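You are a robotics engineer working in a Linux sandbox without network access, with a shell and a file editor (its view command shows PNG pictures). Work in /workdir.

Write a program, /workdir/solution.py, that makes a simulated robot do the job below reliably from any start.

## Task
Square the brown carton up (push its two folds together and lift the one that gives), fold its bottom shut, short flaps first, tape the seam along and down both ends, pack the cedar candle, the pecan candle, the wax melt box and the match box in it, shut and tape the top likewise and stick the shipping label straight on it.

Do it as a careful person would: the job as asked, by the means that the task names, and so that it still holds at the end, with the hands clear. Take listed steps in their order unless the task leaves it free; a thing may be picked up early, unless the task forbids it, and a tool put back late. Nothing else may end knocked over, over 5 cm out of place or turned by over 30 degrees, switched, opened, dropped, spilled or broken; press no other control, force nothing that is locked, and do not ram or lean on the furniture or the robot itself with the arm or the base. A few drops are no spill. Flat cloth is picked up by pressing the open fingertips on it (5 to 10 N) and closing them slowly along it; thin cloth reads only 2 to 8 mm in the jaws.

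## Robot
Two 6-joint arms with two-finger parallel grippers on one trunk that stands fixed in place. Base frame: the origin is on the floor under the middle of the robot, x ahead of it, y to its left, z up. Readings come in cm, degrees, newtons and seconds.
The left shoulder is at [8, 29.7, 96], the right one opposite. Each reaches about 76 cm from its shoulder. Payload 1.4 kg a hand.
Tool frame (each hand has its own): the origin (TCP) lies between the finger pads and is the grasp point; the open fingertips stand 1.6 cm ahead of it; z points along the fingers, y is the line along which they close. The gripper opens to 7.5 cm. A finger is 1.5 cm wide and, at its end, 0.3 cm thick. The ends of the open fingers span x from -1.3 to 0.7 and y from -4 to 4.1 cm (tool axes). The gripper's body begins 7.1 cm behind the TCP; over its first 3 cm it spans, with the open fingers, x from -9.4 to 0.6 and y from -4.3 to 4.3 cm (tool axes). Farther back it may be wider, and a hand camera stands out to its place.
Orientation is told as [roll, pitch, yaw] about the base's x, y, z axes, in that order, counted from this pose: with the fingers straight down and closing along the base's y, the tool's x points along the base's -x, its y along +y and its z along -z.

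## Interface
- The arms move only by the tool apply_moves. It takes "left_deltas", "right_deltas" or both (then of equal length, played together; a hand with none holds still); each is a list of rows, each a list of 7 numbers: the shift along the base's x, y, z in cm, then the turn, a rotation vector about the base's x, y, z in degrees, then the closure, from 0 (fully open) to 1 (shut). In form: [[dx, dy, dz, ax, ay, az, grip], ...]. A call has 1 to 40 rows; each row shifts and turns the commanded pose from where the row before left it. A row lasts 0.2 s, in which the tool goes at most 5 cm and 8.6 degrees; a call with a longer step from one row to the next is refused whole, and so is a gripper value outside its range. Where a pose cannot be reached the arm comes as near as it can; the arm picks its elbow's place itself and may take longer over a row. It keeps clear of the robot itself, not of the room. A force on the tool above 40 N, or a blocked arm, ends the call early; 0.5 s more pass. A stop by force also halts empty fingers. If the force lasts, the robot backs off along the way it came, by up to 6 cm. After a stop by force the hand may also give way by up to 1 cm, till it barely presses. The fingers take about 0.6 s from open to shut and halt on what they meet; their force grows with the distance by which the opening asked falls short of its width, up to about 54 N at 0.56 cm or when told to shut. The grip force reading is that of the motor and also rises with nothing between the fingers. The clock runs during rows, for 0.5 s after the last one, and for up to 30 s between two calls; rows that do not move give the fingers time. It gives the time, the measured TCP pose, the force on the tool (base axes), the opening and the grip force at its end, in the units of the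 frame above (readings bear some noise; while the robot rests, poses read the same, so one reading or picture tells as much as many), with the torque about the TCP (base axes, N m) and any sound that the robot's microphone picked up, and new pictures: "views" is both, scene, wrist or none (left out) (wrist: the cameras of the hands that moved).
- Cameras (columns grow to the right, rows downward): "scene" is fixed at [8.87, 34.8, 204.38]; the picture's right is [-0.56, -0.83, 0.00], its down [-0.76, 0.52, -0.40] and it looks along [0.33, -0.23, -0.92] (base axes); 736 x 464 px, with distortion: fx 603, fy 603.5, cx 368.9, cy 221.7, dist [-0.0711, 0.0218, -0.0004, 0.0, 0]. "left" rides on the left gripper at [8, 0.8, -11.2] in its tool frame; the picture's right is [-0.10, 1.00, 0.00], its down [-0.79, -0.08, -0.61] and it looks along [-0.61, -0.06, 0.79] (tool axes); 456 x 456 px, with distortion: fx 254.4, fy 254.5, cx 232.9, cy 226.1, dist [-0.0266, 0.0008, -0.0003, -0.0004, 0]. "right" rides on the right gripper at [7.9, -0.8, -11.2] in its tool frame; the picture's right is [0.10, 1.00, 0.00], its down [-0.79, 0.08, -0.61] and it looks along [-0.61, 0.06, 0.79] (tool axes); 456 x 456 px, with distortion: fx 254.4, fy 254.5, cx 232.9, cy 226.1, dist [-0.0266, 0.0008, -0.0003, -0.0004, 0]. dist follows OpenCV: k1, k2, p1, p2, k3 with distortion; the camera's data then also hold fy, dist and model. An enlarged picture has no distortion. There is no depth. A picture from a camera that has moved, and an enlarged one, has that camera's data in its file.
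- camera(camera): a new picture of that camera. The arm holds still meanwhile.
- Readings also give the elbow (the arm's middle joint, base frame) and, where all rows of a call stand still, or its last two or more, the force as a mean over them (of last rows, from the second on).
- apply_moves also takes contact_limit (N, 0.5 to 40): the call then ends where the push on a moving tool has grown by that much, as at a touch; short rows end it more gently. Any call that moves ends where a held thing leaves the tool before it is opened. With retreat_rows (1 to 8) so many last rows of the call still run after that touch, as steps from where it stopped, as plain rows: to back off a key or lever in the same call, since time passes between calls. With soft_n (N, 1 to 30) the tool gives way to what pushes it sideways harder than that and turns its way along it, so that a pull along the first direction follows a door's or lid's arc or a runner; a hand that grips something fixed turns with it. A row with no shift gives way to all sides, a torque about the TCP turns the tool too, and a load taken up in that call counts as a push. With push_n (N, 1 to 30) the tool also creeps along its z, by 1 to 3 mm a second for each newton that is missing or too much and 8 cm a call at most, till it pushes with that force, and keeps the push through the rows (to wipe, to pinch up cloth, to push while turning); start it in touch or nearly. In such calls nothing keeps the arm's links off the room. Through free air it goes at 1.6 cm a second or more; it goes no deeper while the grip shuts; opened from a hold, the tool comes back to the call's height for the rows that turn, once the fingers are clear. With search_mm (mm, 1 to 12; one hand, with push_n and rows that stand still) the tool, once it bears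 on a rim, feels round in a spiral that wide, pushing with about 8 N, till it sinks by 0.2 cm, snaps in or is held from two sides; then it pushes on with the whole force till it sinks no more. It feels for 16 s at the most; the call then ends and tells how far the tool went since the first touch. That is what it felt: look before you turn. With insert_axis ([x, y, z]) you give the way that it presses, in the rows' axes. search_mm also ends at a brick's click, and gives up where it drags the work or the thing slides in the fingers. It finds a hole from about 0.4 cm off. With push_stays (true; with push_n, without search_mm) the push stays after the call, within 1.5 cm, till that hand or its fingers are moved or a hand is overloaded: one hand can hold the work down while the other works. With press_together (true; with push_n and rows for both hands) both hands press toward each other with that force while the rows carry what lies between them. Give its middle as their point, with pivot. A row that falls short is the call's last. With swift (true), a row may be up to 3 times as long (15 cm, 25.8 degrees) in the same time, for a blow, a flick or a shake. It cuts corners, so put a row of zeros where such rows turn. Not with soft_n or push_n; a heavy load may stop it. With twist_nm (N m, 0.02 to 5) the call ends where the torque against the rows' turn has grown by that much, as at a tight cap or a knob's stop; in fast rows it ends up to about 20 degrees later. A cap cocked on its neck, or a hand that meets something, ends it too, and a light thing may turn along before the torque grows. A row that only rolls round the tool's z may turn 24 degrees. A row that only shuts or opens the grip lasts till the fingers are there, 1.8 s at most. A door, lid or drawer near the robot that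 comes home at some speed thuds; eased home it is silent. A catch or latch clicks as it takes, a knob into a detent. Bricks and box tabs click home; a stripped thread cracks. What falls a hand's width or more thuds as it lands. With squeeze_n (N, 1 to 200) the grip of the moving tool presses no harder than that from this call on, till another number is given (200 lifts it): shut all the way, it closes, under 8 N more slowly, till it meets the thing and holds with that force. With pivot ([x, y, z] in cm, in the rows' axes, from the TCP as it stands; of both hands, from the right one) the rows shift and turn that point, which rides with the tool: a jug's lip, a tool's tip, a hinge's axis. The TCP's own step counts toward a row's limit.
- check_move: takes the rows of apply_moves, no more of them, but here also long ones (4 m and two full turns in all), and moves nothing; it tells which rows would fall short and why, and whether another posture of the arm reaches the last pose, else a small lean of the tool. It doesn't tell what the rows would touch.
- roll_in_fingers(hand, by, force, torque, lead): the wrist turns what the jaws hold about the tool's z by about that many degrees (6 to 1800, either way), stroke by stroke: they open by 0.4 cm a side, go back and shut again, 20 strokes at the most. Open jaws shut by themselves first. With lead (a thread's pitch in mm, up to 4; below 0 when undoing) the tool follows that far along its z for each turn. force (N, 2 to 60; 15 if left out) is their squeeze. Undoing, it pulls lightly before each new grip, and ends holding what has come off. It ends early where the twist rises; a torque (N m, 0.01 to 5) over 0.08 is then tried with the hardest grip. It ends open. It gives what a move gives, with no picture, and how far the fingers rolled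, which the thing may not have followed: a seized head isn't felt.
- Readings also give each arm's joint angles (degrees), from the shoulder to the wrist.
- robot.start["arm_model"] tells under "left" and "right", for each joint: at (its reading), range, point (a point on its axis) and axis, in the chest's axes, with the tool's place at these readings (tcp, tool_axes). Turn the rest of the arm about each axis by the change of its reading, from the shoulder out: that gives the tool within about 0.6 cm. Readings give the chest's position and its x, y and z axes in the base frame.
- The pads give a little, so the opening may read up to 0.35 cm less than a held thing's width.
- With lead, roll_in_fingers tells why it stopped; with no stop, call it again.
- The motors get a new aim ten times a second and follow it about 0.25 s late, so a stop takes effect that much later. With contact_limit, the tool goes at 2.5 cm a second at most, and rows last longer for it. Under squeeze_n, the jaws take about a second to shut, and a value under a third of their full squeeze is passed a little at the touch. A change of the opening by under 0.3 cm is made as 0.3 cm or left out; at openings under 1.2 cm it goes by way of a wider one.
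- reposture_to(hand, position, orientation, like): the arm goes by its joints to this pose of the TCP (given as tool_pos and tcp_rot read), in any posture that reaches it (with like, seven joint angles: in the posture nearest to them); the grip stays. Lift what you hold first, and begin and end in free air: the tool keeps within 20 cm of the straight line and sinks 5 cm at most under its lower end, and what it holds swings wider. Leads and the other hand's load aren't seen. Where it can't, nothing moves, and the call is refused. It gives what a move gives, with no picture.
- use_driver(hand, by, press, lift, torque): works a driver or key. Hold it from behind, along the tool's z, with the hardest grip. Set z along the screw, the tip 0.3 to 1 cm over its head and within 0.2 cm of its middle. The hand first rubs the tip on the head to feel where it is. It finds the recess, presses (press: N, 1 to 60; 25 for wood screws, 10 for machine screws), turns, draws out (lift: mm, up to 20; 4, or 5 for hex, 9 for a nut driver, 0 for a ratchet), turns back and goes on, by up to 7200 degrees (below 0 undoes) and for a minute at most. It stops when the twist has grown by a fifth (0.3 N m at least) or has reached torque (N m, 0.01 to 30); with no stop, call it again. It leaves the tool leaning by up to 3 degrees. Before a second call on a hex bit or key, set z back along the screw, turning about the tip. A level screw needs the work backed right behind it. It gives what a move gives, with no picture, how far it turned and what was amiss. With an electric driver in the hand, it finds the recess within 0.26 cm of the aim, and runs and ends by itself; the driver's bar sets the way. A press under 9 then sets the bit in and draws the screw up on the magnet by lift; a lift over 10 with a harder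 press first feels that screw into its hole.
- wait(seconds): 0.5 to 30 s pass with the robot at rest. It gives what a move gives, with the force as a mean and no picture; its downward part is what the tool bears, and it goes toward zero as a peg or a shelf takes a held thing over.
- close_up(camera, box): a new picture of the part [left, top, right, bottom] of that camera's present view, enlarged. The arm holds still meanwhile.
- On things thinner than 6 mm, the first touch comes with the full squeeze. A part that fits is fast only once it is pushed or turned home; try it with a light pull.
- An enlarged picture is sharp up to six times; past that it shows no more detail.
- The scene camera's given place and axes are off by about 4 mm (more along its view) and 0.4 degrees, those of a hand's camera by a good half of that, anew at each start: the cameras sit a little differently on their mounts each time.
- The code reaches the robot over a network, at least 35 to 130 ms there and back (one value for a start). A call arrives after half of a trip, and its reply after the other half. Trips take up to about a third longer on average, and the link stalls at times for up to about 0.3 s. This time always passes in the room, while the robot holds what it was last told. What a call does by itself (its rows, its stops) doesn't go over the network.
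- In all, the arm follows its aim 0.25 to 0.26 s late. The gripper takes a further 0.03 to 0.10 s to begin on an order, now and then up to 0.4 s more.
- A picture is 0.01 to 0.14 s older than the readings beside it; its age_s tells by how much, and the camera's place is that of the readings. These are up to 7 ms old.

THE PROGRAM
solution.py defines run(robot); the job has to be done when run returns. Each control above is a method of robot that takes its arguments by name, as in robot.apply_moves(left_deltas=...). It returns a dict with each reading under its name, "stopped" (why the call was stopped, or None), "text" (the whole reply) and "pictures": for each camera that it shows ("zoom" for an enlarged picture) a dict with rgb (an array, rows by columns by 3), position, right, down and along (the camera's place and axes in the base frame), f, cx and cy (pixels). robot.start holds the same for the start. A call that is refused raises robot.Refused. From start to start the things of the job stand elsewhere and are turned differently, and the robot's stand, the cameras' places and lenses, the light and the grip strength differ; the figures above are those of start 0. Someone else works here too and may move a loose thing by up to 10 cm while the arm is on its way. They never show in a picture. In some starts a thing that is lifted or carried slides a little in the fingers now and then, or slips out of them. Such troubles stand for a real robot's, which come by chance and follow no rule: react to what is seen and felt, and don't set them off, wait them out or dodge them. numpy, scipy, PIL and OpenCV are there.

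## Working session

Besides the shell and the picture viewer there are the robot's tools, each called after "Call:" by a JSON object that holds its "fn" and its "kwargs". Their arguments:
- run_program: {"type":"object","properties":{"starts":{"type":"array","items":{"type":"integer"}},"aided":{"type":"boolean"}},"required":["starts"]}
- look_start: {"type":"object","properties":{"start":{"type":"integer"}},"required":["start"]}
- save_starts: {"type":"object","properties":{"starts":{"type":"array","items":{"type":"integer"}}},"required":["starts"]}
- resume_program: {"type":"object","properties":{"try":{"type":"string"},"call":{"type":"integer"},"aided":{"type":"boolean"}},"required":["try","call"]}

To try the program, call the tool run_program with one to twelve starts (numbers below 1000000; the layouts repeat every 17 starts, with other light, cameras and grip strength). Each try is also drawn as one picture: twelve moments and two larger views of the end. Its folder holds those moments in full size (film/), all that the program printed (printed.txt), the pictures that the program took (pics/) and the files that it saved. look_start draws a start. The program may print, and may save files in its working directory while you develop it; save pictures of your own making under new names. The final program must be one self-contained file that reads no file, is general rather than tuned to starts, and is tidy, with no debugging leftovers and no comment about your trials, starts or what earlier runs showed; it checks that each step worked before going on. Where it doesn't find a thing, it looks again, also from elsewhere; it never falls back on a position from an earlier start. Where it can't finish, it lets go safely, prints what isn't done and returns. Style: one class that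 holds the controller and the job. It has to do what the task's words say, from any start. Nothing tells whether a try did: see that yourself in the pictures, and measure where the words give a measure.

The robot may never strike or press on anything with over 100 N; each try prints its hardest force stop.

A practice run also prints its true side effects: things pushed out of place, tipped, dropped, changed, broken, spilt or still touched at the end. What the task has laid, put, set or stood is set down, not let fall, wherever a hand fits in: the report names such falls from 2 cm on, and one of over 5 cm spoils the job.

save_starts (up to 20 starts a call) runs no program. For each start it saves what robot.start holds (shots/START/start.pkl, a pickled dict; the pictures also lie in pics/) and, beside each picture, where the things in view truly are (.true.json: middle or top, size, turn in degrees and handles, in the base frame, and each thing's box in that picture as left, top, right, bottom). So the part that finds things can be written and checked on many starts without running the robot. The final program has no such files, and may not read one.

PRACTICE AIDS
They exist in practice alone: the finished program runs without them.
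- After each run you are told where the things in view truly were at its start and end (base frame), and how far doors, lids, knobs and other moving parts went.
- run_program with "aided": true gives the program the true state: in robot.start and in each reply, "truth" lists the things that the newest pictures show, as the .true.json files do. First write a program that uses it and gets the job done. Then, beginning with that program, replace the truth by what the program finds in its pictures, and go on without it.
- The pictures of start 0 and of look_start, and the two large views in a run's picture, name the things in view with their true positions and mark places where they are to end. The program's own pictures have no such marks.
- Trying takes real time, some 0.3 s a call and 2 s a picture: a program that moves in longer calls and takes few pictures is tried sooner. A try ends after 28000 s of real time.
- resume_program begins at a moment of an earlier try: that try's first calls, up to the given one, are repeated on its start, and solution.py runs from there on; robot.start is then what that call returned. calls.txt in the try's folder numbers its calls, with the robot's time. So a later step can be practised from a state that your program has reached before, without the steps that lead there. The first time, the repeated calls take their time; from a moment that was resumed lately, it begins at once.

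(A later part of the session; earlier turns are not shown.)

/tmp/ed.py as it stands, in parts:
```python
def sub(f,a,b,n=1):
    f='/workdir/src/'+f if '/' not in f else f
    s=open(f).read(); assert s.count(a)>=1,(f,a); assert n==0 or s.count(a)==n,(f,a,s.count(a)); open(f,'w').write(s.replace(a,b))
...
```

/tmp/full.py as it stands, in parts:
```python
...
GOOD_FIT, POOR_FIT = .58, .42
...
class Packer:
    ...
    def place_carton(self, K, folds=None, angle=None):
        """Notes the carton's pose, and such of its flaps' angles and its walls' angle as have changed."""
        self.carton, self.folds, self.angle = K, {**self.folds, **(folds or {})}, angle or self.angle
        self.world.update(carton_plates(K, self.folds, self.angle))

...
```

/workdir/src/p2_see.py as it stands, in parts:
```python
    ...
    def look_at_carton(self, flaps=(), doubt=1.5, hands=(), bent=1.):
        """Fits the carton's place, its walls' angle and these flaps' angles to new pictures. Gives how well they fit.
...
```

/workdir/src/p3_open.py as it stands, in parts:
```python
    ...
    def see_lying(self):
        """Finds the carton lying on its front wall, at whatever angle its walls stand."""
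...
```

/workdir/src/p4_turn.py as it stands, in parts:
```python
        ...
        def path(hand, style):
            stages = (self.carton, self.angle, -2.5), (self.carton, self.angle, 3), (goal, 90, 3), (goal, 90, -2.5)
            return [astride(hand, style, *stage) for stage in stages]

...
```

```bash
cd /workdir && cat dev/b.sh && cat dev/dall.sh && cat dev/full.py && wc -l src/*.py && dev/b.sh dev/full.py
```

```text
#!/bin/bash
# b.sh experiment.py [RUN:mark]
cd /workdir; cat src/p[0-8]*.py src/dev.py "$1" > solution.py
if [ -n "$2" ]; then python3 - "$2" >> solution.py <<'PY'
import sys,glob,pickle,zlib,base64
r,m=sys.argv[1].split(':'); d=sorted(glob.glob('/workdir/runs/*'))[-1] if r=='L' else sorted(glob.glob(f'/workdir/runs/{r.replace(".","_start")}*'))[0]
b=pickle.load(open(d+'/marks.pkl','rb'))[m]; print('STATE=',base64.b85encode(zlib.compress(b)))
print('resume',d.split('/')[-1],pickle.loads(b)['n'],file=sys.stderr)
PY
fi
python3 -c "import ast;ast.parse(open('solution.py').read())"
#!/bin/bash
cp /workdir/solution.py /tmp/full.py
export OMP_NUM_THREADS=1 OPENBLAS_NUM_THREADS=1 SOL=/tmp/full.py
echo ${@:-$(seq 0 16)} | tr ' ' '\n' | xargs -P2 -I{} sh -c 'python3 /workdir/dev/dry.py {} -v > /tmp/d{}.txt 2>&1'
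QUIET=True
def experiment(c):
    c.do_job()
   160 src/dev.py
   527 src/p0_geom.py
   366 src/p0_vis.py
   243 src/p1_ctl.py
   283 src/p2_see.py
   197 src/p3_open.py
   134 src/p4_turn.py
    92 src/p5_fold.py
   233 src/p6_gun.py
   200 src/p7_pack.py
   153 src/p8_job.py
  2588 total
```

```bash
cd /workdir && cat src/p3_open.py
```

```text
    # ---- squaring the carton up

    def best(self, options, score, what):
        """The option with the highest score, which is its room in cm."""
        room, choice = max(((score(option), k) for k, option in enumerate(options)))
        self.log_(what, options[choice], room)
        if room < -1.5:
            raise RuntimeError(f'no room to {what}')
        return options[choice]

    def fold_pose(self, hand, flat, angle, along, outward, lean=None, standoff=0.):
        """The pose of a shut hand with the edge of its fingertips in the crease of its fold, the short walls at this angle."""
        if hand == 'left':
            point = (along, LENGTH / 2 + standoff + np.interp(angle, [0, 60], [.3, .7]), np.interp(angle, [80, 95], [0, .5]))
            usual = -np.clip(angle - 66, 34, 50)
        else:
            point, usual = (along, -LENGTH / 2 - WIDTH * cos(angle) - standoff - .3, WIDTH * sin(angle)), 15
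        return tip_pose(apply(flat, point), leaning(heading(flat[:, 0]), outward, usual if lean is None else lean))

    def opening_place(self, flat):
        """Where the carton has room to be bent over, near where it lies."""
        def room(frame):
            clear = min(self.clear_of(plate_points(carton_plates(lying(frame, a), angle=a))) for a in (70, OVERBEND))
            hands = [self.room(hand, [self.fold_pose(hand, frame, angle, 0, 26 - 4 * SIDE[hand]) for angle in (90, 125)], 0,
                               ('arm', 'table', 'carton')) for hand in SIDE]
            return min(2.5, clear, *hands) - .03 * np.linalg.norm(frame[:2, 3] - (middle, 0))
        middle = np.clip(44, self.edge + 11, self.bench[0] + 3)
        frames = [pose((middle + x, self.bench[1] + y, TABLE), rot(Z, yaw)) for x in (-3, 0, 3)
                  for y in (-5, -2, 1, 4) for yaw in (0, heading(flat[:, 0]) / 2)]
        return self.best(frames, room, 'open the carton')

    def fold_stances(self, flat):
        """How much room the hands have to meet the folds, where along them, and how far each leans outward and sideways."""
        def room(hand, along, stance):
            entry = self.fold_pose(hand, flat, 0, along, *stance, ENTRY_GAP)
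            awkward = np.abs(vec(along, *stance) - (0, 10, FOLD_LEANS[hand][0])) @ (.03, .015, .03)
            return min(.6, self.room(hand, [shifted(entry, 6 * Z), entry], 0, ('arm', 'table', 'carton'))) - awkward

        def best(along):
            found = {hand: max((room(hand, along, stance), stance) for stance in itertools.product((0, 10, 20, 30), FOLD_LEANS[hand]))
                     for hand in SIDE}
            return min(found.values())[0], along, {hand: stance for hand, (_, stance) in found.items()}
        return max(map(best, (-3, 0, 3)))

    def roomy_place(self, flat):
        """Where the flat carton, slid a little, leaves the hands the most room at its folds."""
        def room(frame):
            K = lying(frame, FLAT)
            clear = self.clear_of(plate_points(carton_plates(K, angle=FLAT)))
            return min(self.fold_stances(frame)[0], clear, K[0, 3] - self.edge - 8) - .02 * apart(frame, flat)
        frames = [shifted(turned(flat, self.carton[:3, 3], Z, yaw), (x, y, 0)) for x in (-5, -2, 1) for y in (-1, 1, 3, 5) for yaw in (-8, 0, 8)]
        return self.best(frames, room, 'reach the folds')

    def meet_folds(self, higher):
        """Feels for the table beside each fold, raises the right fingertips, and pushes the carton against them.

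        Higher: how far above the crease they are to meet it. Fingers that have to lean over the fold meet it low down.
        """
        at = lambda hand, standoff=ENTRY_GAP: self.fold_pose(hand, flat, 0, along, *stances[hand], standoff)
        if self.angle < 5:
            self.place_carton(lying(lying_frame(self.carton, self.angle), FLAT), angle=FLAT)
        for _ in self.till_still(hands=SIDE, bent=.2):
            flat = lying_frame(self.carton, self.angle)
            room, along, stances = self.fold_stances(flat)
            self.log_('stances', [along, *stances['left'], *stances['right']], room)
            if room < -2:
                raise RuntimeError('no room to reach the folds')
            for hand in SIDE:
                self.travel(hand, shifted(at(hand), 7 * Z), gap=0)
        flat = lying_frame(self.carton, self.angle)
        across, lean = flat[:3, 1], stances['right'][1]
        self.follow({hand: [shifted(at(hand), 3 * Z)] for hand in SIDE}, step=1.5)
        places = {hand: shifted(at(hand), self.lag(hand) * (1, 1, 0)) for hand in SIDE}
        self.follow({hand: [shifted(M, 3 * Z), shifted(M, -1.2 * Z)] for hand, M in places.items()}, step=.45, hold=2)
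        floor = {hand: np.clip(self.tip(hand)[2] - TABLE, -1.2, 1.2) for hand in SIDE}
        height = WIDTH * sin(self.angle) + (CARD + higher - .6 * sin(max(lean, 0)) if lean > -8 else -.2)
        self.move('right', shifted(places['right'], (floor['right'] + .3) * Z), step=.5)
        for _ in range(8):
            missing = TABLE + floor['right'] + height - self.tip('right')[2]
            if abs(missing) < .08:
                break
            self.move('right', shifted(self.aim['right'], .7 * missing * Z), step=.3)
        self.log_('raised', missing * 100, list(floor.values()))
        shift = (self.tip('right') - apply(at('right', 0), FINGERTIP)) @ across - WIDTH * (1 - cos(self.angle))
        flat = shifted(flat, shift * across)
        stand = shifted(at('left', 0), floor['left'] * Z)
        self.move('left', loaded('left', stand, -2 * across - 2 * Z), loaded('left', stand, -7 * across - 3 * Z), step=.5, hold=2)
        self.log_('met', [100 * (self.tip(h)[2] - TABLE - floor[h]) for h in SIDE], self.span())
        return flat, along, floor, stances

    def span(self):
        return np.linalg.norm(self.tip('left') - self.tip('right'))

    def raise_walls(self, higher):
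        """Pushes the folds together, lifts the right one, and takes the walls past upright.

        Where the fold does not give, or the hand is too cramped to try it, slides the carton to where there is more room.
        """
        flat, along, floor, stances = self.meet_folds(higher)
        goal = self.opening_place(flat)

        def pushing(angle, push, slid=0., lift=0., drag=0., leant=1., rock=0.):
            frame = blend(flat, goal, slid)
            outward = {'left': np.interp(slid, [0, 1], [stances['left'][0], 22]),
                       'right': np.interp(angle, [15, 75], [stances['right'][0], 30])}
            left, right = (shifted(blend(self.fold_pose(hand, frame, angle, along, *stances[hand]),
                                         self.fold_pose(hand, frame, angle, along, outward[hand]), leant), floor[hand] * Z) for hand in SIDE)
            right = shifted(turned(right, apply(right, FINGERTIP), frame[:3, 0], rock), lift * Z)
            force = push * unit(apply(left, FINGERTIP) - apply(right, FINGERTIP))
            extra = drag * unit(goal[:3, 3] - flat[:3, 3]) - np.interp(angle, [75, 90], [1 if drag else 6, 0]) * Z
            return loaded('left', left, extra - force * (1, 1, 0)), loaded('right', right, force)

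        def run(*states, step=1., hold=1):
            return self.follow(dict(zip(SIDE, zip(*states))), step=step, turn=3, hold=hold)

        def opens():
            run(pushing(FLAT, 7, lift=.6, leant=0), pushing(FLAT, 7, lift=3, leant=.3), pushing(FLAT, 8, lift=4), step=.6)
            for push, lift, rocks in ((15, 4, [0]), (20, 3, [0]), (24, 3, [0, -12, 6])):
                pushes = [pushing(FLAT, push, lift=lift, rock=rock) for rock in rocks]
                if not (self.gripped(35.5, 1.6) and run(*pushes, step=.6, hold=2) and self.gripped(34.5, 2.5)):
                    break
                run(pushing(30, 14), pushing(45, 10), step=.7)
                self.log_('45', push, [self.span(), self.tip('right')[2] - TABLE])
                if self.gripped(32, 2.1) and self.tip('right')[2] > TABLE + 7:
                    return True
            return False

        if (self.gripped(LENGTH + WIDTH + .3, 1.2) and (stances['right'][1] > -8 or self.setbacks) and opens()
                and run(pushing(60, 7.5), pushing(75, 6), pushing(95, 5)) and self.gripped(24.5, 3)
                and run(pushing(95, 5, .05, drag=2), pushing(95, 5, 1, drag=2)) and self.gripped(24, 3.5)):
            run(pushing(110, 5, 1), pushing(124, 5, 1), hold=3)
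            self.note_(124, self.span())
            run(pushing(110, 2, 1), pushing(95, 1, 1), pushing(80, 0, 1), step=1.5)
            self.place_carton(lying(goal, 80), angle=80)
        elif self.gripped(35.5, 1.4):
            goal = self.roomy_place(flat)
            run(*(pushing(FLAT, push, slid, .5, drag, 0) for push, slid, drag in ((6, 0, 0), (6, .05, 2), (6, 1, 2), (3, 1, 1))))
            self.place_carton(lying(goal, self.angle))
        else:
            self.follow({hand: [self.measured(hand)] for hand in SIDE}, step=1)
        aside = flat[:3, 1] * (.7 if self.span() > 28 else 3.5)
        self.follow({hand: [shifted(self.measured(hand) if self.span() > 28 else self.aim[hand], SIDE[hand] * aside * far + rise * Z)
                            for far, rise in ((1, .7), (1.6, 7))] for hand in SIDE})

    def see_lying(self):
        """Finds the carton lying on its front wall, at whatever angle its walls stand."""
        flat, found = lying_frame(self.carton, self.angle), []
        for angle in (self.angle, FLAT, 30, 60, 85):
            self.place_carton(lying(flat, angle), angle=angle)
            found.append((self.look_at_carton(doubt=12 if found else 4, bent=8), self.carton, self.angle))
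            if found[0][0] > GOOD_FIT + .12:
                return
            for hand in SIDE:
                self.park(hand, flat[:3, 3])
        _, K, angle = max(found, key=lambda sight: sight[0])
        self.place_carton(K, angle=angle)

    def gripped(self, span, slack):
        """Whether the two hands' fingertips are so far apart."""
        return abs(self.span() - span) < slack

    def bend_over(self, farthest):
        """Presses on top of the lying carton and takes it over to the farthest angle."""
        angle, flat = self.angle, lying_frame(self.carton, self.angle)
        way, across = np.sign(farthest - angle), flat[:3, 1]

        def on_top(at, press, push=0., lift=0.):
            point = apply(flat, (0, 4 - LENGTH / 2 - WIDTH * cos(at), WIDTH * sin(at) + 2 * CARD + lift))
            return loaded('right', tip_pose(point, leaning(heading(flat[:, 0]), 22, 0)), way * push * across - press * Z)

        self.travel('right', on_top(angle, 0, lift=4), gap=2)
        self.move('right', on_top(angle, 4, 1), step=1)
        self.move('right', *(on_top(at, np.interp(past, [-15, 0, 30, 60], [6, 9, 8, 6]), np.interp(past, [-15, 10, 40], [2.5, 3, 0]))
                             for at in np.linspace(angle, farthest, 8)[1:] for past in [way * (at - 90)]), step=1, hold=3)
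        self.note_('bent')
        self.move('right', *(on_top(90 + part * (farthest - 90), 3 * part) for part in (.75, .5, .25, .1)),
                  on_top(90, 0, lift=4), step=1)
        self.place_carton(lying(flat, 88), angle=88)

    def square_up(self):
        """Opens the flat carton, and bends it so far over that it springs back square."""
        for higher in (.08, .08, .2, -.05):
            if self.angle < 50:
                self.raise_walls(higher)
                self.see_lying()
        if self.angle < 50:
            raise RuntimeError('the carton does not open')
        farthest = 124
        for _ in range(4):
            if abs(self.angle - 90) < 2.5:
                return
            farthest = min(farthest + 1.5 * (90 - self.angle), 155) if self.angle < 90 else 72 - 1.5 * (self.angle - 90)
            self.bend_over(farthest)
            self.look_at_carton(doubt=3, bent=6)
        if abs(self.angle - 90) > 6:
            raise RuntimeError('the carton does not stay square')
```

```bash
cd /workdir && cat src/p2_see.py
```

```text
    # ---- looking

    def placed(self, camera, picture):
        """The picture with its camera where it truly is, and with the balls that cover the robot."""
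        fix = self.scene_fix if camera == 'scene' else camera_error(camera, self.read(camera), self.errors[camera])
        balls = np.vstack([self.balls(hand, solve_joints(hand, self.measured(hand))[0]) for hand in SIDE])
        return {**moved_picture(picture, fix), 'balls': balls}

    def picture(self, camera, points=None):
        """A new picture; with points, enlarged to the part round them."""
        if points is None:
            return self.placed(camera, self.call('camera', camera=camera)['pictures'][camera])
        whole = self.placed(camera, self.scene if camera == 'scene' else self.lens(camera))
        pixels, size = project(whole, points), np.array(whole['rgb'].shape[1::-1]) - 1
        low, high = pixels.min(0).clip(0, size - 80), pixels.max(0).clip(80, size)
        box = [int(value) for value in (*low, *np.maximum(high, low + 80))]
        return self.placed(camera, self.call('close_up', camera=camera, box=box)['pictures']['zoom'])

    def lens(self, hand):
        """A picture's data for this hand's camera at the pose that it reads now."""
        return moved_picture(self.lenses[hand], self.read(hand))

    def lookouts(self, hand, target, distance, steep=.65):
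        """Poses with room from which the hand's camera has the target in the free part of its picture."""
        turns = self.random.uniform((-50, -65, -110), (50, 5, 110), (400, 3))
        R = Rotation.from_euler('XY', turns[:, :2], degrees=True).as_matrix() @ DOWN @ [spun(a)[:3, :3] for a in turns[:, 2]]
        poses = np.array([pose(target - r @ (CAMERA + distance * SIGHT), r) for r in R if r[2] @ SIGHT < -steep])
        q, margin = self.joints(hand, poses)
        free = (margin > 10) & (self.clearances(hand, q).min(-1) > FREE_AIR)
        return poses[free], q[free]

    def look_over(self, hand, target, distance=30):
        """Takes the hand to where it looks steeply down on the target."""
        for farther in (0, 6, 12):
            poses, q = self.lookouts(hand, target, distance + farther)
            if len(poses):
                way = np.abs(q - solve_joints(hand, self.aim[hand])[0]).max(1)
                return self.travel(hand, poses[np.argmin(poses[:, 2, :3] @ SIGHT + way / 600)])
        raise RuntimeError(f'the {hand} hand has no room to look')

    def look_at_carton(self, flaps=(), doubt=1.5, hands=(), bent=1.):
        """Fits the carton's place, its walls' angle and these flaps' angles to new pictures. Gives how well they fit.

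        Doubt: by how many cm it may have moved. Bent: by how many degrees its walls may have.
        """
        K, folds = self.carton, self.folds
        points = plate_points(carton_plates(K, folds, self.angle))
        pictures = [self.picture('scene', box_corners(pose(points.mean(0)), np.ptp(points, axis=0) / 2 + 2 + doubt))]
        if shown(pictures[0], points).mean() < .7:
            hands = [hand for hand in SIDE if shown(self.placed(hand, self.lens(hand)), points).mean() > .25]
        pictures += [self.picture(hand) for hand in hands]

        def state(p):
            changed = {**folds, **dict(zip(flaps, p[4:]))}
            upright = 0 if abs(K[2, 2]) > .7 else WIDTH / 2 * (sin(p[3]) - sin(self.angle))
            return pose((p[0], p[1], upright), np.eye(3)) @ turned(K, K[:3, 3], Z, p[2]), changed, p[3]

        guess = vec(0, 0, 0, self.angle, *(folds.get(flap, 0) for flap in flaps))
        spread = vec(1.5, 1.5, 5, bent, *[12] * len(flaps))

        def fit(start):
            views = lambda p: card_views(pictures, plate_points(carton_plates(*state(p))))
            boxes = lambda p: list(carton_plates(*state(p)).values())
            p, edges = fit_boxes(views(start), boxes, start, spread, (4, 2, .8), self.random)
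            return p, edges, outline_match(views(p), boxes(p))

        shift = likeliest_shift(pictures[0], card_likeness(pictures[0], self.card), points, doubt)
        p, edges, match = max(fit(guess), fit(np.r_[shift, guess[3:]]), key=lambda found: sum(found[1:]))
        if flaps:
            unfolded = fit(np.r_[p[:4], guess[4:] - 44])
            self.log_('flap', [p[4], unfolded[0][4]], [10 * edges, 10 * unfolded[1]])
            p, edges, match = unfolded if unfolded[1] > edges + .02 else (p, edges, match)
        self.place_carton(*state(p))
        self.seen_(match, len(pictures))
        return match

    def carton_moved(self, **options):
        """Looks at the carton again, farther round if need be. True if it is not where it was."""
        before, angle = self.carton, self.angle
        if self.look_at_carton(**options) < GOOD_FIT:
            self.place_carton(before, angle=angle)
            if self.look_at_carton(**{**options, 'doubt': 12}) < POOR_FIT:
                self.place_carton(before, angle=angle)
                raise RuntimeError('the carton is lost from sight')
        return apart(before, self.carton) > 1.2

    def till_still(self, **options):
        """Yields anew for as long as the carton is afterwards found to have been moved."""
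        for _ in range(4):
            yield
            if not self.carton_moved(**options):
                return
        raise RuntimeError('the carton does not stay in its place')

    def find_carton(self):
        """Finds the flat carton in the scene camera's picture, or else in those of the hands."""
        for camera in ('scene', *SIDE):
            if camera in SIDE:
                self.look_over(camera, vec(42, 0, TABLE), 48)
            flat, score = flat_carton(self.picture(camera))
            if score > .45:
                self.place_carton(lying(flat, FLAT))
                if self.look_at_carton(hands=[camera] * (camera in SIDE), bent=.2) > GOOD_FIT:
                    return
            if camera in SIDE:
                self.park(camera)
        raise RuntimeError('the flat carton is not to be seen')

    def sight_of_carton(self, camera):
        """What a new picture shows of the carton: the hand's reading, the picture as read, and points on edges in it."""
        plates = carton_plates(self.carton, None, FLAT)
        points, boxes = plate_points(plates), list(plates.values())
        picture = self.picture(camera, box_corners(pose(points.mean(0)), np.ptp(points, axis=0) / 2 + 3) if camera == 'scene' else None)
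        pivot = picture['position'] if camera == 'scene' else self.measured(camera)[:3, 3]
        build = lambda p: [(inverse(nudge(p, pivot)) @ M, half) for M, half in boxes]
        spread = (.5, .5, .5, .5, .5, .5) if camera == 'scene' else (1, 1, 1, 3.5, 3.5, 3.5)
        p, quality = fit_boxes(card_views([picture], points), build, np.zeros(6), spread, (6, 2.5, 1, .5), self.random, .7)
        numbers, local, normals, _ = visible_edges(picture, build(p), .7)
        if quality < .45 or len(numbers) < 60:
            return None
        return (camera, camera in SIDE and self.read(camera), picture, on_boxes(boxes, numbers, local),
                project(picture, on_boxes(build(p), numbers, local)), normals)

    def calibrate(self):
        """Looks at the flat carton from several postures, and works out the arms' errors and the cameras'."""
        K = self.carton
        sights = [self.sight_of_carton('scene')]
        for hand in SIDE:
            poses, q = map(np.concatenate, zip(*(self.lookouts(hand, apply(K, (along * SIDE[hand], 0, 0)), distance)
                                                 for along, distance in ((7, 30), (0, 36), (7, 38)))))
            if len(poses) < 6:
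                raise RuntimeError(f'the {hand} hand has no room to look at the carton')
            q = q / (15, 15, 20, 25, 35, 70)
            chosen = [np.linalg.norm(q - np.median(q, axis=0), axis=1).argmin()]
            while len(chosen) < 6:
                chosen.append(np.linalg.norm(q[:, None] - q[chosen], axis=-1).min(1).argmax())
            for k in sorted(chosen, key=lambda k: q[k, 5]):
                self.travel(hand, poses[k], gap=0)
                sights.append(self.sight_of_carton(hand))
            self.park(hand, K[:3, 3])
        sights = [sight for sight in sights if sight]
        p, misfits = solve_errors(sights, K[:3, 3])
        self.log_('calibration', p * 10, misfits)
        if min(sum(sight[0] == hand and misfit < 3.5 for sight, misfit in zip(sights, misfits)) for hand in SIDE) < 3:
            return False
        self.scene_fix = nudge(p[3:9], self.scene['position'])
        for hand, errors in zip(SIDE, p[9:].reshape(2, -1)):
            self.errors[hand], self.aim[hand] = errors, true_pose(hand, self.aim[hand], errors)
        self.place_carton(nudge(vec(p[0], p[1], 0, 0, 0, p[2]), K[:3, 3]) @ K)
        self.overviews = [moved_picture(picture, camera_error(camera, read, self.errors[camera]))
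                          for camera, read, picture, *_ in sights if camera in SIDE]
        return True

    def find_bench(self):
        """Finds the table's near edge and the board that leans at its back."""
        xs, ys = np.arange(10, 90, .5), self.carton[1, 3] + np.arange(-35, 35, .5)
        points = grid(np.eye(4), xs, ys, TABLE)
        pictures = [self.picture('scene'), *self.overviews]
        visible = np.array([shown(picture, points) for picture in pictures])
        red, blue, light = np.moveaxis([seen_at(picture, tint(picture), points) for picture in pictures], -1, 0)
        share = lambda found: (found & visible).sum(0) / np.maximum(visible.sum(0), 1)
        brown, white = share(red - blue > .28), share((red - blue < .28) & (light > 4.8))
        ahead = xs > self.carton[0, 3]
        rise = lambda profile: np.convolve(profile, np.repeat([1, -1], 5), 'same')
        self.edge = xs[np.where(ahead | (xs < 13), -9, rise((brown > .75).mean(1))).argmax()]
        foot = np.where(ahead & (xs < 86), rise((white > .5).mean(1)), -9).argmax()
        across = ys[cv2.blur(white[foot + 1:foot + 4].mean(0)[None], (5, 1))[0] > .5]
        if len(across) < 20:
            across = ys
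        self.world['table'] = (pose((self.edge + 50, 0, TABLE - 20)), vec(50, 120, 20))
        self.world['board'] = (pose((xs[foot], (across[0] + across[-1]) / 2, TABLE), rot(Y, 35)) @ pose((0, 0, 16)),
                               vec(.3, np.ptp(across) / 2, 16))
        self.bench = vec((self.edge + xs[foot]) / 2, self.carton[1, 3], TABLE)

    def spot(self, picture, colour, shape, near, radius):
        """The place near a point at which the picture shows this shape in this colour, or None."""
        found = [(misfit + .01 * far, M) for misfit, M in sightings(picture, colour, shape)
                 if misfit < .16 and (far := np.linalg.norm(M[:2, 3] - near[:2])) < radius]
        return min(found, key=lambda sight: sight[0])[1] if found else None

    def see_items(self, picture, names=tuple(ITEMS), radius=14):
        """Notes where the picture shows these things. Gives the names of those that it shows."""
        seen = []
        for name in names:
            colour, shape, size = ITEMS[name]
            near = self.items[name][:3, 3] if name in self.items else vec(self.bench[0], self.carton[1, 3] + 30, TRAY)
            M = self.spot(picture, colour, shape + TRAY * Z, near, radius if name in self.items else 30)
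            if M is not None:
                was = heading(self.items.get(name, M)[:, 0])
                yaw = was + ('candle' not in name) * wrap(heading(M[:, 0]) - was, 180)
                self.place_item(name, pose((*M[:2, 3], TRAY + size[2] / 2), rot(Z, yaw)))
                seen.append(name)
        return seen

    def fit_gun(self, pictures, place, spread):
        """Of the poses that place makes of some parameters, the one that fits the gun's red parts, and how well it does."""
        views = [(picture, colour_likeness(picture, 'red')) for picture in pictures]
        p, quality = fit_boxes(views, lambda p: [(place(p) @ M, half) for M, half in GUN_RED], np.zeros(len(spread)), spread,
                               (4, 1.5, .5), self.random, .5)
        return place(p), quality

    def see_gun(self, picture):
        """Notes where the picture shows the gun lying. False if it does not show it."""
        height = TABLE + GUN_HEIGHT
        hubs, handles = ([M[:3, 3] for misfit, M in sightings(picture, 'red', shape) if misfit < .25]
                         for shape in (disc(HUB_RADIUS, 0, 0, height + HUB[2]), block(13, 2.2, height - 1.1, height + 1.1)))
        span = (HUB - HANDLE) * (1, 1, 0)
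        guesses = [pose((hub + handle) / 2 + height * Z) @ spun(heading(hub - handle) - heading(span)) @ pose(-(HUB + HANDLE) / 2 * (1, 1, 0))
                   for hub in hubs for handle in handles if abs(np.linalg.norm(hub - handle) - np.linalg.norm(span)) < 1.2]
        for guess in guesses[:3] + [self.gun] * (self.gun is not None):
            H, quality = self.fit_gun([picture], lambda p: guess @ pose((p[0], p[1], 0)) @ spun(p[2]), (1.5, 1.5, 8))
            self.log_('gun', H, quality * 10)
            if quality > .65:
                self.place_gun(H)
                return True
        return False

    def spot_label(self, picture, expected, radius):
        """The pose, level with the expected one and near it, at which the picture shows the label; or None."""
        level = expected[2, 3] * Z
        patches = sorted(sightings(picture, 'white', box_corners(pose(level), LABEL_HALF)), key=lambda sight: sight[0])
        guesses = [shifted(M, level) for misfit, M in patches if misfit < .7 and np.linalg.norm((M - expected)[:2, 3]) < radius]
        for guess in guesses[:3] + [expected]:
            place = lambda p: guess @ pose((p[0], p[1], 0)) @ spun(p[2])
            views = [(picture, paper_likeness(picture, grid(guess, np.arange(-5, 6.), np.arange(-3, 4.))))]
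            p, quality = fit_boxes(views, lambda p: [(place(p), LABEL_HALF)], np.zeros(3), (1, 1, 8), (2, .6), self.random, .5)
            self.log_('label', place(p), quality * 10)
            if quality > .7 and shown(picture, box_corners(place(p), LABEL_HALF)).mean() > .7:
                return pose(place(p)[:3, 3]) @ spun(wrap(heading(place(p)[:, 0]), 180))
        return None

    def see_label(self, picture):
        """Notes where the picture shows the label on its feeder. False if it does not show it."""
        M = self.spot_label(picture, pose((self.bench[0], self.bench[1] - 28, LABEL_HEIGHT)) if self.label is None else self.label, 25)
        if M is not None:
            self.label = M
            self.world['feeder'], self.world['feeder label'] = (M @ pose((2.55, 0, -3.8)), vec(5.75, 5.8, 3.7)), (M, LABEL_HALF)
        return M is not None

    def see_cloth(self, picture):
        """Notes the heap of cloth beside the gun as something to keep clear of."""
        points = grid(np.eye(4), np.arange(15, 75.), np.arange(20, 100.), TABLE + 2)
        heap = points[(seen_at(picture, colour_masks(picture, 'teal')[2].astype(np.uint8), points) > 0) & shown(picture, points)]
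        if len(heap) > 30:
            low, high = np.quantile(heap, (.01, .99), axis=0) + vec((0, 0, -2), (0, 8, 5))
            self.world['cloth'] = (pose((low + high) / 2), (high - low) / 2)

    def seek(self, hand, see, places, what, distance=32):
        """Looks from above each of the places in turn till the thing is seen."""
        for place in places:
            self.look_over(hand, place, distance)
            if see(self.picture(hand)):
                return
        raise RuntimeError(f'the {what} is not to be seen')

    def get_bearings(self):
        """Finds the flat carton, and calibrates the arms on it."""
        self.world['unknown'] = (pose((70, 0, TABLE)), vec(50, 120, 8))
        for hand in SIDE:
            self.park(hand)
        self.find_carton()
        self.world['board'] = (pose((self.carton[0, 3] + REACH + 3, 0, TABLE), rot(Y, 35)) @ pose((0, 0, 16)), vec(.3, 40, 16))
        if not self.calibrate():
            raise RuntimeError('the hand cameras do not agree on the carton')

    def survey(self):
        """Finds the things round the carton."""
        self.find_bench()
        whole = self.picture('scene')
        self.card = card_colour(whole, plate_points(carton_plates(self.carton, None, FLAT)))
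        for see in (self.see_items, self.see_gun, self.see_label):
            see(whole)
        beside = lambda *steps: [self.bench + (x, y, 3) for y in steps for x in (0, -6)]
        known = lambda M: [] if M is None else [M[:3, 3]]
        self.seek('right', self.see_label, known(self.label) + beside(-28, -36), 'label', 28)
        self.park('right', self.bench)
        self.seek('left', lambda picture: self.see_cloth(picture) or self.see_gun(picture), known(self.gun) + beside(50, 58, 42), 'tape gun', 42)
        middle = [np.mean([M[:3, 3] for M in self.items.values()], 0)] * 2 if self.items else []
        self.seek('left', lambda picture: self.see_items(picture) and len(self.items) == len(ITEMS), middle + beside(30, 38), 'goods')
        middle = np.mean([M[:2, 3] for M in self.items.values()], 0)
        self.world['tray'] = (pose((*middle, TABLE + .6), self.items['wax melt box'][:3, :3]), vec(9.5, 8.5, .6))
        del self.world['unknown']
```

```bash
cd /workdir && cat src/p6_gun.py
```

```text
    # ---- handling the tape gun

    def place_gun(self, H):
        self.gun = H
        self.world['gun head'] = (H @ pose((8.5, 1.7, 0)), vec(9.3, 6.3, GUN_HEIGHT))
        self.world['gun handle'] = (H @ pose((-6.5, 0, 0)), vec(6.5, 1.3, 1.5))

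    def hold_gun(self, grip):
        """Notes that the left hand has this pose in the gun's frame."""
        self.held, self.grip = 'tape gun', grip
        self.weight['left'] = (GUN_WEIGHT, apply(inverse(grip), GUN_CENTRE))
        self.load['left'] = moved_balls(inverse(grip), GUN_BALLS)

    def see_grip(self):
        """Sees how the gun sits in the fingers."""
        M, grip = self.measured('left'), self.grip
        H, quality = self.fit_gun([self.picture('left')], lambda p: M @ nudge(p, np.zeros(3)) @ inverse(grip), (.6, .1, .4, 1, 10, 1))
        self.log_('grip', rotvec((inverse(grip) @ inverse(H) @ M)[:3, :3]), quality * 10)
        if quality > .5:
            self.hold_gun(inverse(H) @ M)

    def find_gun(self):
        """Looks for the gun where the hand lost it, where it lay, and all over the bench."""
        self.park('left', self.gun[:3, 3])
        if not self.see_gun(self.picture('scene')):
            places = [place for place in (self.lost_at, self.gun[:3, 3], self.bench + 50 * Y, self.bench + 20 * Y) if place is not None]
            self.seek('left', self.see_gun, places, 'tape gun', 42)

    def take_gun(self, grip):
        before = self.gun
        self.travel('left', backed(before @ grip, 12), gap=4.5)
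        if not self.see_gun(self.picture('left')):
            self.find_gun()
            self.travel('left', backed(self.gun @ grip, 12), gap=4.5)
        if steps_between(before, self.gun, 3, 15) > 1:
            raise RuntimeError('the tape gun has been moved')
        at = self.gun @ grip
        self.gun_home = self.gun if self.gun_home is None else self.gun_home
        self.move('left', backed(at, 4), step=1.5)
        self.move('left', shifted(at, self.lag('left')), step=1.5)
        self.move('left', gap=0, hold=3, squeeze_n=200)
        if not self.holds('left', HANDLE_WIDTH):
            self.move('left', backed(at, 9), gap=5.5, step=1)
            raise RuntimeError('the tape gun is not in the hand')
        del self.world['gun head'], self.world['gun handle']
        self.hold_gun(grip)
        self.move('left', shifted(at, 7 * Z), step=1.2)

    def fetch_gun(self, grip, other):
        """Takes the gun with this grip; where it lies wrong for that, first lays it right with the other one."""
        if 'gun head' not in self.world:
            self.find_gun()
        if self.gun_room(self.gun, grip) < min(0, self.gun_room(self.gun, other)):
            rest = self.gun_rest()
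            self.take_gun(other)
            self.lay_gun(rest)
        self.take_gun(grip)

    def lay_gun(self, H):
        self.travel('left', shifted(H @ self.grip, 7 * Z))
        self.see_grip()
        at = H @ self.grip
        self.move('left', shifted(at, 2 * Z), step=1.5)
        at = shifted(at, self.lag('left') * (1, 1, 0))
        self.move('left', at, step=.7)
        self.let_go()
        self.move('left', at, step=.7)
        self.move('left', gap=4.5, hold=3)
        self.move('left', backed(at, 9))
        self.place_gun(H)

    def gun_room(self, H, grip):
        """How much room the gun has when it lies there, and the hand that takes it with this grip."""
        return min(self.clear_of(moved_balls(H, GUN_BALLS), ('table', 'gun')),
                   self.room('left', [backed(H @ grip, 9), H @ grip, shifted(H @ grip, 7 * Z)], 4.5, ('arm', 'gun', 'table')))

    def gun_rest(self):
        """A place near the table's edge where the gun lies so that either grip reaches it."""
        room = lambda H: min(2, self.gun_room(H, CARRY_GRIP), self.gun_room(H, WORK_GRIP)) + .02 * (H[0, 3] - self.edge)
        home = self.gun if self.gun_home is None else self.gun_home
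        return self.best([pose((self.edge + x, home[1, 3] + aside, TABLE + GUN_HEIGHT), rot(Z, yaw)) for x in (2, 4, 7, 10)
                          for aside in (0, 2, 4, 6, 8) for yaw in (-15, -22, -29, -36, -43)], room, 'lay the gun down')

    # ---- taping

    def roller_pose(self, seam, along, height, lean, forward=0., down=0.):
        """The left hand's command that has the gun's roller at this place by the seam, pushing along it and down."""
        H = gun_on(seam, along, height, lean)
        return loaded('left', H @ self.grip, forward * seam[:3, 0] - down * Z, apply(H, ROLLER))

    def holding(self, seam, astride):
        """The right hand's poses above the flaps and pressing on them, astride the seam or beside it, clear of the gun."""
        if astride:
            styles = [((along, 0), rot(Y, -lean) @ DOWN @ rot(Z, roll)) for along in (-5, -6.5) for lean in (30, 20, 40) for roll in (0, 180)]
        else:
            styles = [((along, -5.5), rot(Z, off) @ rot(Y, -lean) @ DOWN @ rot(Z, roll)) for along in (-3, -5, -7)
                      for lean in (40, 50, 58) for off in (30, 45, 60) for roll in (45, 90)]
        paths = np.array([[seam @ tip_pose(vec(*place, height), R) for height in (7.5 if astride else 3, 0)] for place, R in styles])
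        room, balls = self.rooms('right', paths, 3 * astride, ['carton'], give=8)
        guns = [gun_on(seam, *point[:3]) @ WORK_GRIP for point in (ONTO_THE_TOP if astride else UP_THE_WALL) + DOWN_THE_WALL]
        for q in solve_joints('left', densified(guns, 4, 30))[0]:
            bare = arm_gap(balls[:, 1, -len(LINK_GUARD):], arm_balls('left', q, hand_balls('left', 2)))
            room = np.minimum(room, np.minimum(bare - 5.5, arm_gap(balls[:, 1], self.balls('left', q))))
        self.log_('hold', np.minimum(room, 2).argmax(), room.max())
        if room.max() < 0:
            raise RuntimeError('no room to hold the flaps down')
        return paths[np.minimum(room, 2).argmax()]

    def hold_flaps(self, end, astride):
        """Presses the long flaps shut with the right hand, and the carton onto the table."""
        for _ in self.till_still():
            above, down = self.holding(seam_frame(self.carton, end), astride)
            self.travel('right', above, gap=7.5 * astride)
        above, down = self.holding(seam_frame(self.carton, end), astride)
        self.move('right', above, step=1)
        down = shifted(down, self.lag('right') * (.7, .7, 0))
        for height, gap, push in ((3, 7.5, 5), (1.5, 5, 14), (0, 3, 18)) if astride else ((0, 0, 4), (0, 0, 18)):
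            self.move('right', loaded('right', shifted(down, height * Z), -push * Z), gap=gap, step=.6)
        self.place_carton(self.carton, {(wall, end): 90 for wall in LONG_WALLS})

    def taping_room(self, K, end):
        """How much room the left arm and the gun have on their way round the seam."""
        gun = np.vstack([hand_balls('left', HANDLE_WIDTH), moved_balls(inverse(WORK_GRIP), GUN_BALLS)])
        way = np.array([gun_on(seam_frame(K, end), *point[:3]) @ WORK_GRIP for point in UP_THE_WALL + DOWN_THE_WALL + CUT])
        q, margin = self.joints('left', way, 5)
        balls = arm_balls('left', q, gun)
        return min(margin.min() / 5, *(box_gap(balls, box).min() for name, box in self.world.items() if not name.startswith(('carton', 'gun'))))

    def work_place(self, end):
        """Where the carton stands, with this end up, so that the hands can fold and tape it."""
        folds = {(wall, -1): 90 * (end > 0) for wall in WALLS}

        def room(K):
            pinching = [self.rooms(hand, [[self.pinch_pose(hand, K, pose(2 * end * Z), 32, swing, 2)] for swing in (0, 20, 40, 55)], 0,
                                   ('table', 'carton'), give=5)[0].max() for hand in SIDE]
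            return (min(3, self.carton_room(K, folds), self.taping_room(K, end), *pinching)
                    - .04 * np.linalg.norm(K[:2, 3] - (45, 0)) - .06 * heading(K[:, 0]) + 2)
        return self.best([standing(pose((x, y, 0), rot(Z, yaw) @ np.diag([1., end, end])), folds) for x in range(39, 52, 2)
                          for y in range(-10, 11, 3) for yaw in (36, 41, 46)], room, 'work on the carton')

    def roller_at(self, seam):
        return apply(inverse(seam) @ self.measured('left') @ inverse(self.grip), ROLLER)

    def roll(self, seam, way):
        """Rolls on from the first point of the way, leading the soft arm by what it trails and easing off where it sticks.

        False if the tape is heard to snap between the way's two ends.
        """
        places = np.array([(along, 0, height) for along, height, *_ in way])
        push = unit(vec(way[0][3], 0, -way[0][4]))
        seam = seam @ pose(.7 * push * np.clip((self.roller_at(seam) - places[0]) @ push, -1.5, 1.5))
        lead, aside, unbroken = .6, 0., True
        for point, place, onward in zip(way[1:], places[1:], unit(np.diff(places, axis=0))):
            for share in (1, 1, .5, 0, -.7):
                at = self.roller_pose(seam @ pose(lead * onward + aside * Y), *point[:3], *share * vec(*point[3:]))
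                self.move('left', at, step=.6, turn=3, hold=0)
                unbroken &= point not in way[2:-1] or 'snap' not in (self.reply.get('heard') or '')
                off = place - self.roller_at(seam)
                lead, aside = np.clip(lead + .7 * off @ onward, .3, 3), np.clip(aside + .5 * off[1], -1.5, 1.5)
                if off @ onward < .5:
                    break
            self.log_('', [], [share, off[1]]) if share < 1 or abs(off[1]) > 1 else None
        return unbroken

    def lay_strip(self, end, whole):
        """Rolls a strip of tape to the far end of the seam and down the wall, from the near wall or from the middle, and cuts it.

        False if it was heard to snap on the way.
        """
        away, near, touch, *way = (UP_THE_WALL if whole else ONTO_THE_TOP) + DOWN_THE_WALL
        self.hold_flaps(end, not whole)
        self.look_at_carton()
        if self.taping_room(self.carton, end) < -1:
            raise RuntimeError('the carton has moved out of the gun\'s reach')
        seam = seam_frame(self.carton, end)
        self.travel('left', self.roller_pose(seam, *away))
        self.see_grip()
        self.move('left', self.roller_pose(seam, *near), step=1)
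        self.rep('near', seam)
        self.move('left', self.roller_pose(seam, *touch), self.roller_pose(seam, *way[0]), step=.5, hold=3)
        self.rep('touch', seam)
        unbroken = self.roll(seam, way)
        for point in CUT:
            self.move('left', self.roller_pose(seam, *point), step=.5, turn=3, hold=0)
            self.rep(fm(point[:3], 0), seam)
        self.move('right', self.measured('right'), shifted(self.measured('right'), 3 * Z), step=.7)
        self.note_('let go', hs=['right'])
        return unbroken

    def tape_lies(self, end, whole):
        """Whether pictures show tape along the far half of the seam, or along all of it and down the near wall."""
        self.park('right', self.carton[:3, 3])
        self.carton_moved()
        seam, xs = seam_frame(self.carton, end), np.arange(-10 if whole else 5, 10, .5)
        picture = self.picture('scene', box_corners(seam, (14, 10, 1)))
        if shown(picture, grid(seam, xs, vec(-1, 1))).mean() < .7:
            self.look_over('right', seam[:3, 3], 24)
            picture = self.picture('right')
        share = tape_share(picture, seam, xs)
        self.log_('tape', [], share)
        if not whole or share < .8:
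            return share > .8
        wall = seam @ pose((-LENGTH / 2 - CARD, 0, 0)) @ spun(-90, 1)
        poses = np.concatenate([self.lookouts('right', wall[:3, 3], distance, .3)[0] for distance in (22, 25, 28, 31)])
        self.travel('right', poses[np.argmin(poses[:, :3, :3] @ SIGHT @ wall[:3, 2])])
        share = tape_share(self.picture('right'), wall, np.arange(-3.5, -.9, .5))
        self.log_('wall', [], share)
        return share > .8

    def tape_shut(self, end):
        """Tacks the long flaps down with a short strip, and lays one along the whole seam and down both walls."""
        for whole in (False, False, True, True):
            if (end, whole) in self.strips:
                continue
            if whole and (end, False) not in self.strips:
                break
            if not self.held:
                self.stand_carton(self.work_place(end))
                self.park('right', self.carton[:3, 3])
                self.fetch_gun(WORK_GRIP, CARRY_GRIP)
            if (self.lay_strip(end, whole) or self.setbacks > 1) and self.tape_lies(end, whole):
                self.strips.add((end, whole))
        if (end, True) not in self.strips:
            raise RuntimeError('the tape does not lie on the seam')
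        if self.held:
            self.lay_gun(self.gun)

    def put_gun_back(self):
        if self.gun_home is not None and ('gun head' not in self.world or steps_between(self.gun, self.gun_home, 2.5, 12) > 1):
            self.fetch_gun(*sorted((WORK_GRIP, CARRY_GRIP), key=lambda grip: -self.gun_room(self.gun_home, grip)))
            self.lay_gun(self.gun_home)
        self.clear_hands()
```

```bash
cd /workdir && cat dev/ed.py && grep -n "GOOD_FIT\|POOR_FIT" src/p0*.py && python3 - <<'E'
import sys; sys.path.insert(0,'dev')
from ed import *
sub('src/p3_open.py',"""            self.look_at_carton(doubt=3, bent=6)
""","""            if self.look_at_carton(doubt=3, bent=6) < GOOD_FIT:
                self.see_lying()
""")
sub('src/p3_open.py',"""        _, K, angle = max(found, key=lambda sight: sight[0])
        self.place_carton(K, angle=angle)
""","""        match, K, angle = max(found, key=lambda sight: sight[0])
        self.place_carton(K, angle=angle)
        if match < POOR_FIT:
            raise RuntimeError('the carton is lost from sight')
""")
sub('src/p6_gun.py',"""        self.look_at_carton()
        if self.taping_room""","""        before, angle = self.carton, self.angle
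        if self.look_at_carton() < POOR_FIT:
            self.place_carton(before, angle=angle)
        if self.taping_room""")
sub('src/p2_see.py',"if quality > .65:","if quality > .55:")
E
dev/b.sh dev/full.py && dev/dall.sh 0 8 12 14 && grep -ah 's1=0/0' /tmp/d0.txt /tmp/d8.txt /tmp/d12.txt /tmp/d14.txt; tail -n 3 /tmp/d0.txt /tmp/d8.txt /tmp/d12.txt /tmp/d14.txt | cut -c1-300
```

```text
def sub(f,a,b,n=1):
    f='/workdir/src/'+f if '/' not in f else f
    s=open(f).read(); assert s.count(a)>=1,(f,a); assert n==0 or s.count(a)==n,(f,a,s.count(a)); open(f,'w').write(s.replace(a,b))
def rep(f,name,new):
    """replace a whole def"""
    import re
    f='/workdir/src/'+f; s=open(f).read()
    m=re.search(r'^( *)def '+name+r'\(',s,re.M); ind=m.group(1)
    e=re.search(r'\n\n+(?= {0,%d}\S)'%len(ind),s[m.start():]); end=m.start()+e.start() if e else len(s.rstrip('\n'))
    open(f,'w').write(s[:m.start()]+new.strip('\n')+s[end:])
src/p0_geom.py:37:GOOD_FIT, POOR_FIT = .58, .42
s1=0/0 s2=2/0 s3=23/0 s4=99/0 s5=189/0 s6=243/0 s7=270/0 s8=297/0 s9=315/0 s10=393/0 s11=469/0 s12=482/0 s13=504/0 s14=524/0 real 85
s1=0/0 s2=2/0 s3=24/0 s4=99/0 s5=188/0 s6=246/0 s7=273/0 s8=301/0 s9=319/0 s10=398/0 s11=476/0 s12=490/0 s13=513/0 s14=533/0 real 84
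s1=0/0 s2=2/0 s3=31/0 s4=107/0 s5=200/0 s6=268/0 s7=295/0 s8=322/0 s9=339/0 s10=414/0 s11=493/0 s12=507/0 s13=529/0 s14=549/0 real 89
s1=0/0 s2=2/0 s3=24/0 s4=100/0 s5=188/0 s6=242/0 s7=269/0 s8=296/0 s9=313/0 s10=391/0 s11=467/0 s12=480/0 s13=503/0 s14=523/0 real 86
==> /tmp/d0.txt <==
@s14=524 t0 The carton is packed, taped and labelled.
s1=0/0 s2=2/0 s3=23/0 s4=99/0 s5=189/0 s6=243/0 s7=270/0 s8=297/0 s9=315/0 s10=393/0 s11=469/0 s12=482/0 s13=504/0 s14=524/0 real 85
7:l:table=-1.4 r:table=-1.3 r:feeder=-0.2 l:item pecan candle=0.4 | 8:r:table=-1.0 r:feeder=0.1 | 9:r:table=-0.8 r:feeder=0.3 | 10:r:table=-0.5 | 11:l:table=-1.7 l:item pecan candle=0.5 l:carton front=-0.5 l:carton left=-0.5 l:carton left -1=-0.4 l:carton front -1=-0.3 | 12:l:table=-2.1 l:carton fro

==> /tmp/d8.txt <==
@s14=533 t0 The carton is packed, taped and labelled.
s1=0/0 s2=2/0 s3=24/0 s4=99/0 s5=188/0 s6=246/0 s7=273/0 s8=301/0 s9=319/0 s10=398/0 s11=476/0 s12=490/0 s13=513/0 s14=533/0 real 84
8:l:table=-1.4 r:table=-1.3 r:carton back=0.2 r:carton right=0.2 l:tray=0.1 r:feeder=0.1 | 9:r:table=-1.0 r:feeder=0.3 r:carton back=0.2 r:carton right=0.2 | 10:r:table=-0.8 r:feeder=0.4 r:carton back=0.2 r:carton right=0.3 | 11:r:table=-0.4 r:carton back=0.3 r:carton right=0.3 | 12:l:table=-1.6 l:t

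==> /tmp/d12.txt <==
@s14=549 t0 The carton is packed, taped and labelled.
s1=0/0 s2=2/0 s3=31/0 s4=107/0 s5=200/0 s6=268/0 s7=295/0 s8=322/0 s9=339/0 s10=414/0 s11=493/0 s12=507/0 s13=529/0 s14=549/0 real 89
7:l:table=-1.4 r:table=-1.3 r:carton back=-0.0 r:carton right=-0.1 r:feeder=0.1 | 8:r:table=-1.0 r:feeder=0.2 r:carton back=-0.0 r:carton right=-0.0 | 9:l:table=-1.5 l:carton front=-0.5 l:carton left=-0.5 | 10:l:table=-1.8 l:carton front=-0.5 l:carton left=-0.5 r:table=-0.8 r:carton back=-0.5 r:cart

==> /tmp/d14.txt <==
@s14=523 t0 The carton is packed, taped and labelled.
s1=0/0 s2=2/0 s3=24/0 s4=100/0 s5=188/0 s6=242/0 s7=269/0 s8=296/0 s9=313/0 s10=391/0 s11=467/0 s12=480/0 s13=503/0 s14=523/0 real 86
8:l:table=-1.3 r:table=-1.3 l:tray=0.0 r:feeder=-0.5 r:carton back=0.2 r:carton right=0.2 l:item match box=0.2 | 9:r:table=-1.0 r:feeder=-0.3 r:carton back=0.2 r:carton right=0.2 | 10:r:table=-0.8 r:feeder=-0.1 r:carton back=0.2 r:carton right=0.3 | 11:r:table=-0.4 r:feeder=0.3 r:carton back=0.3 r:c
```

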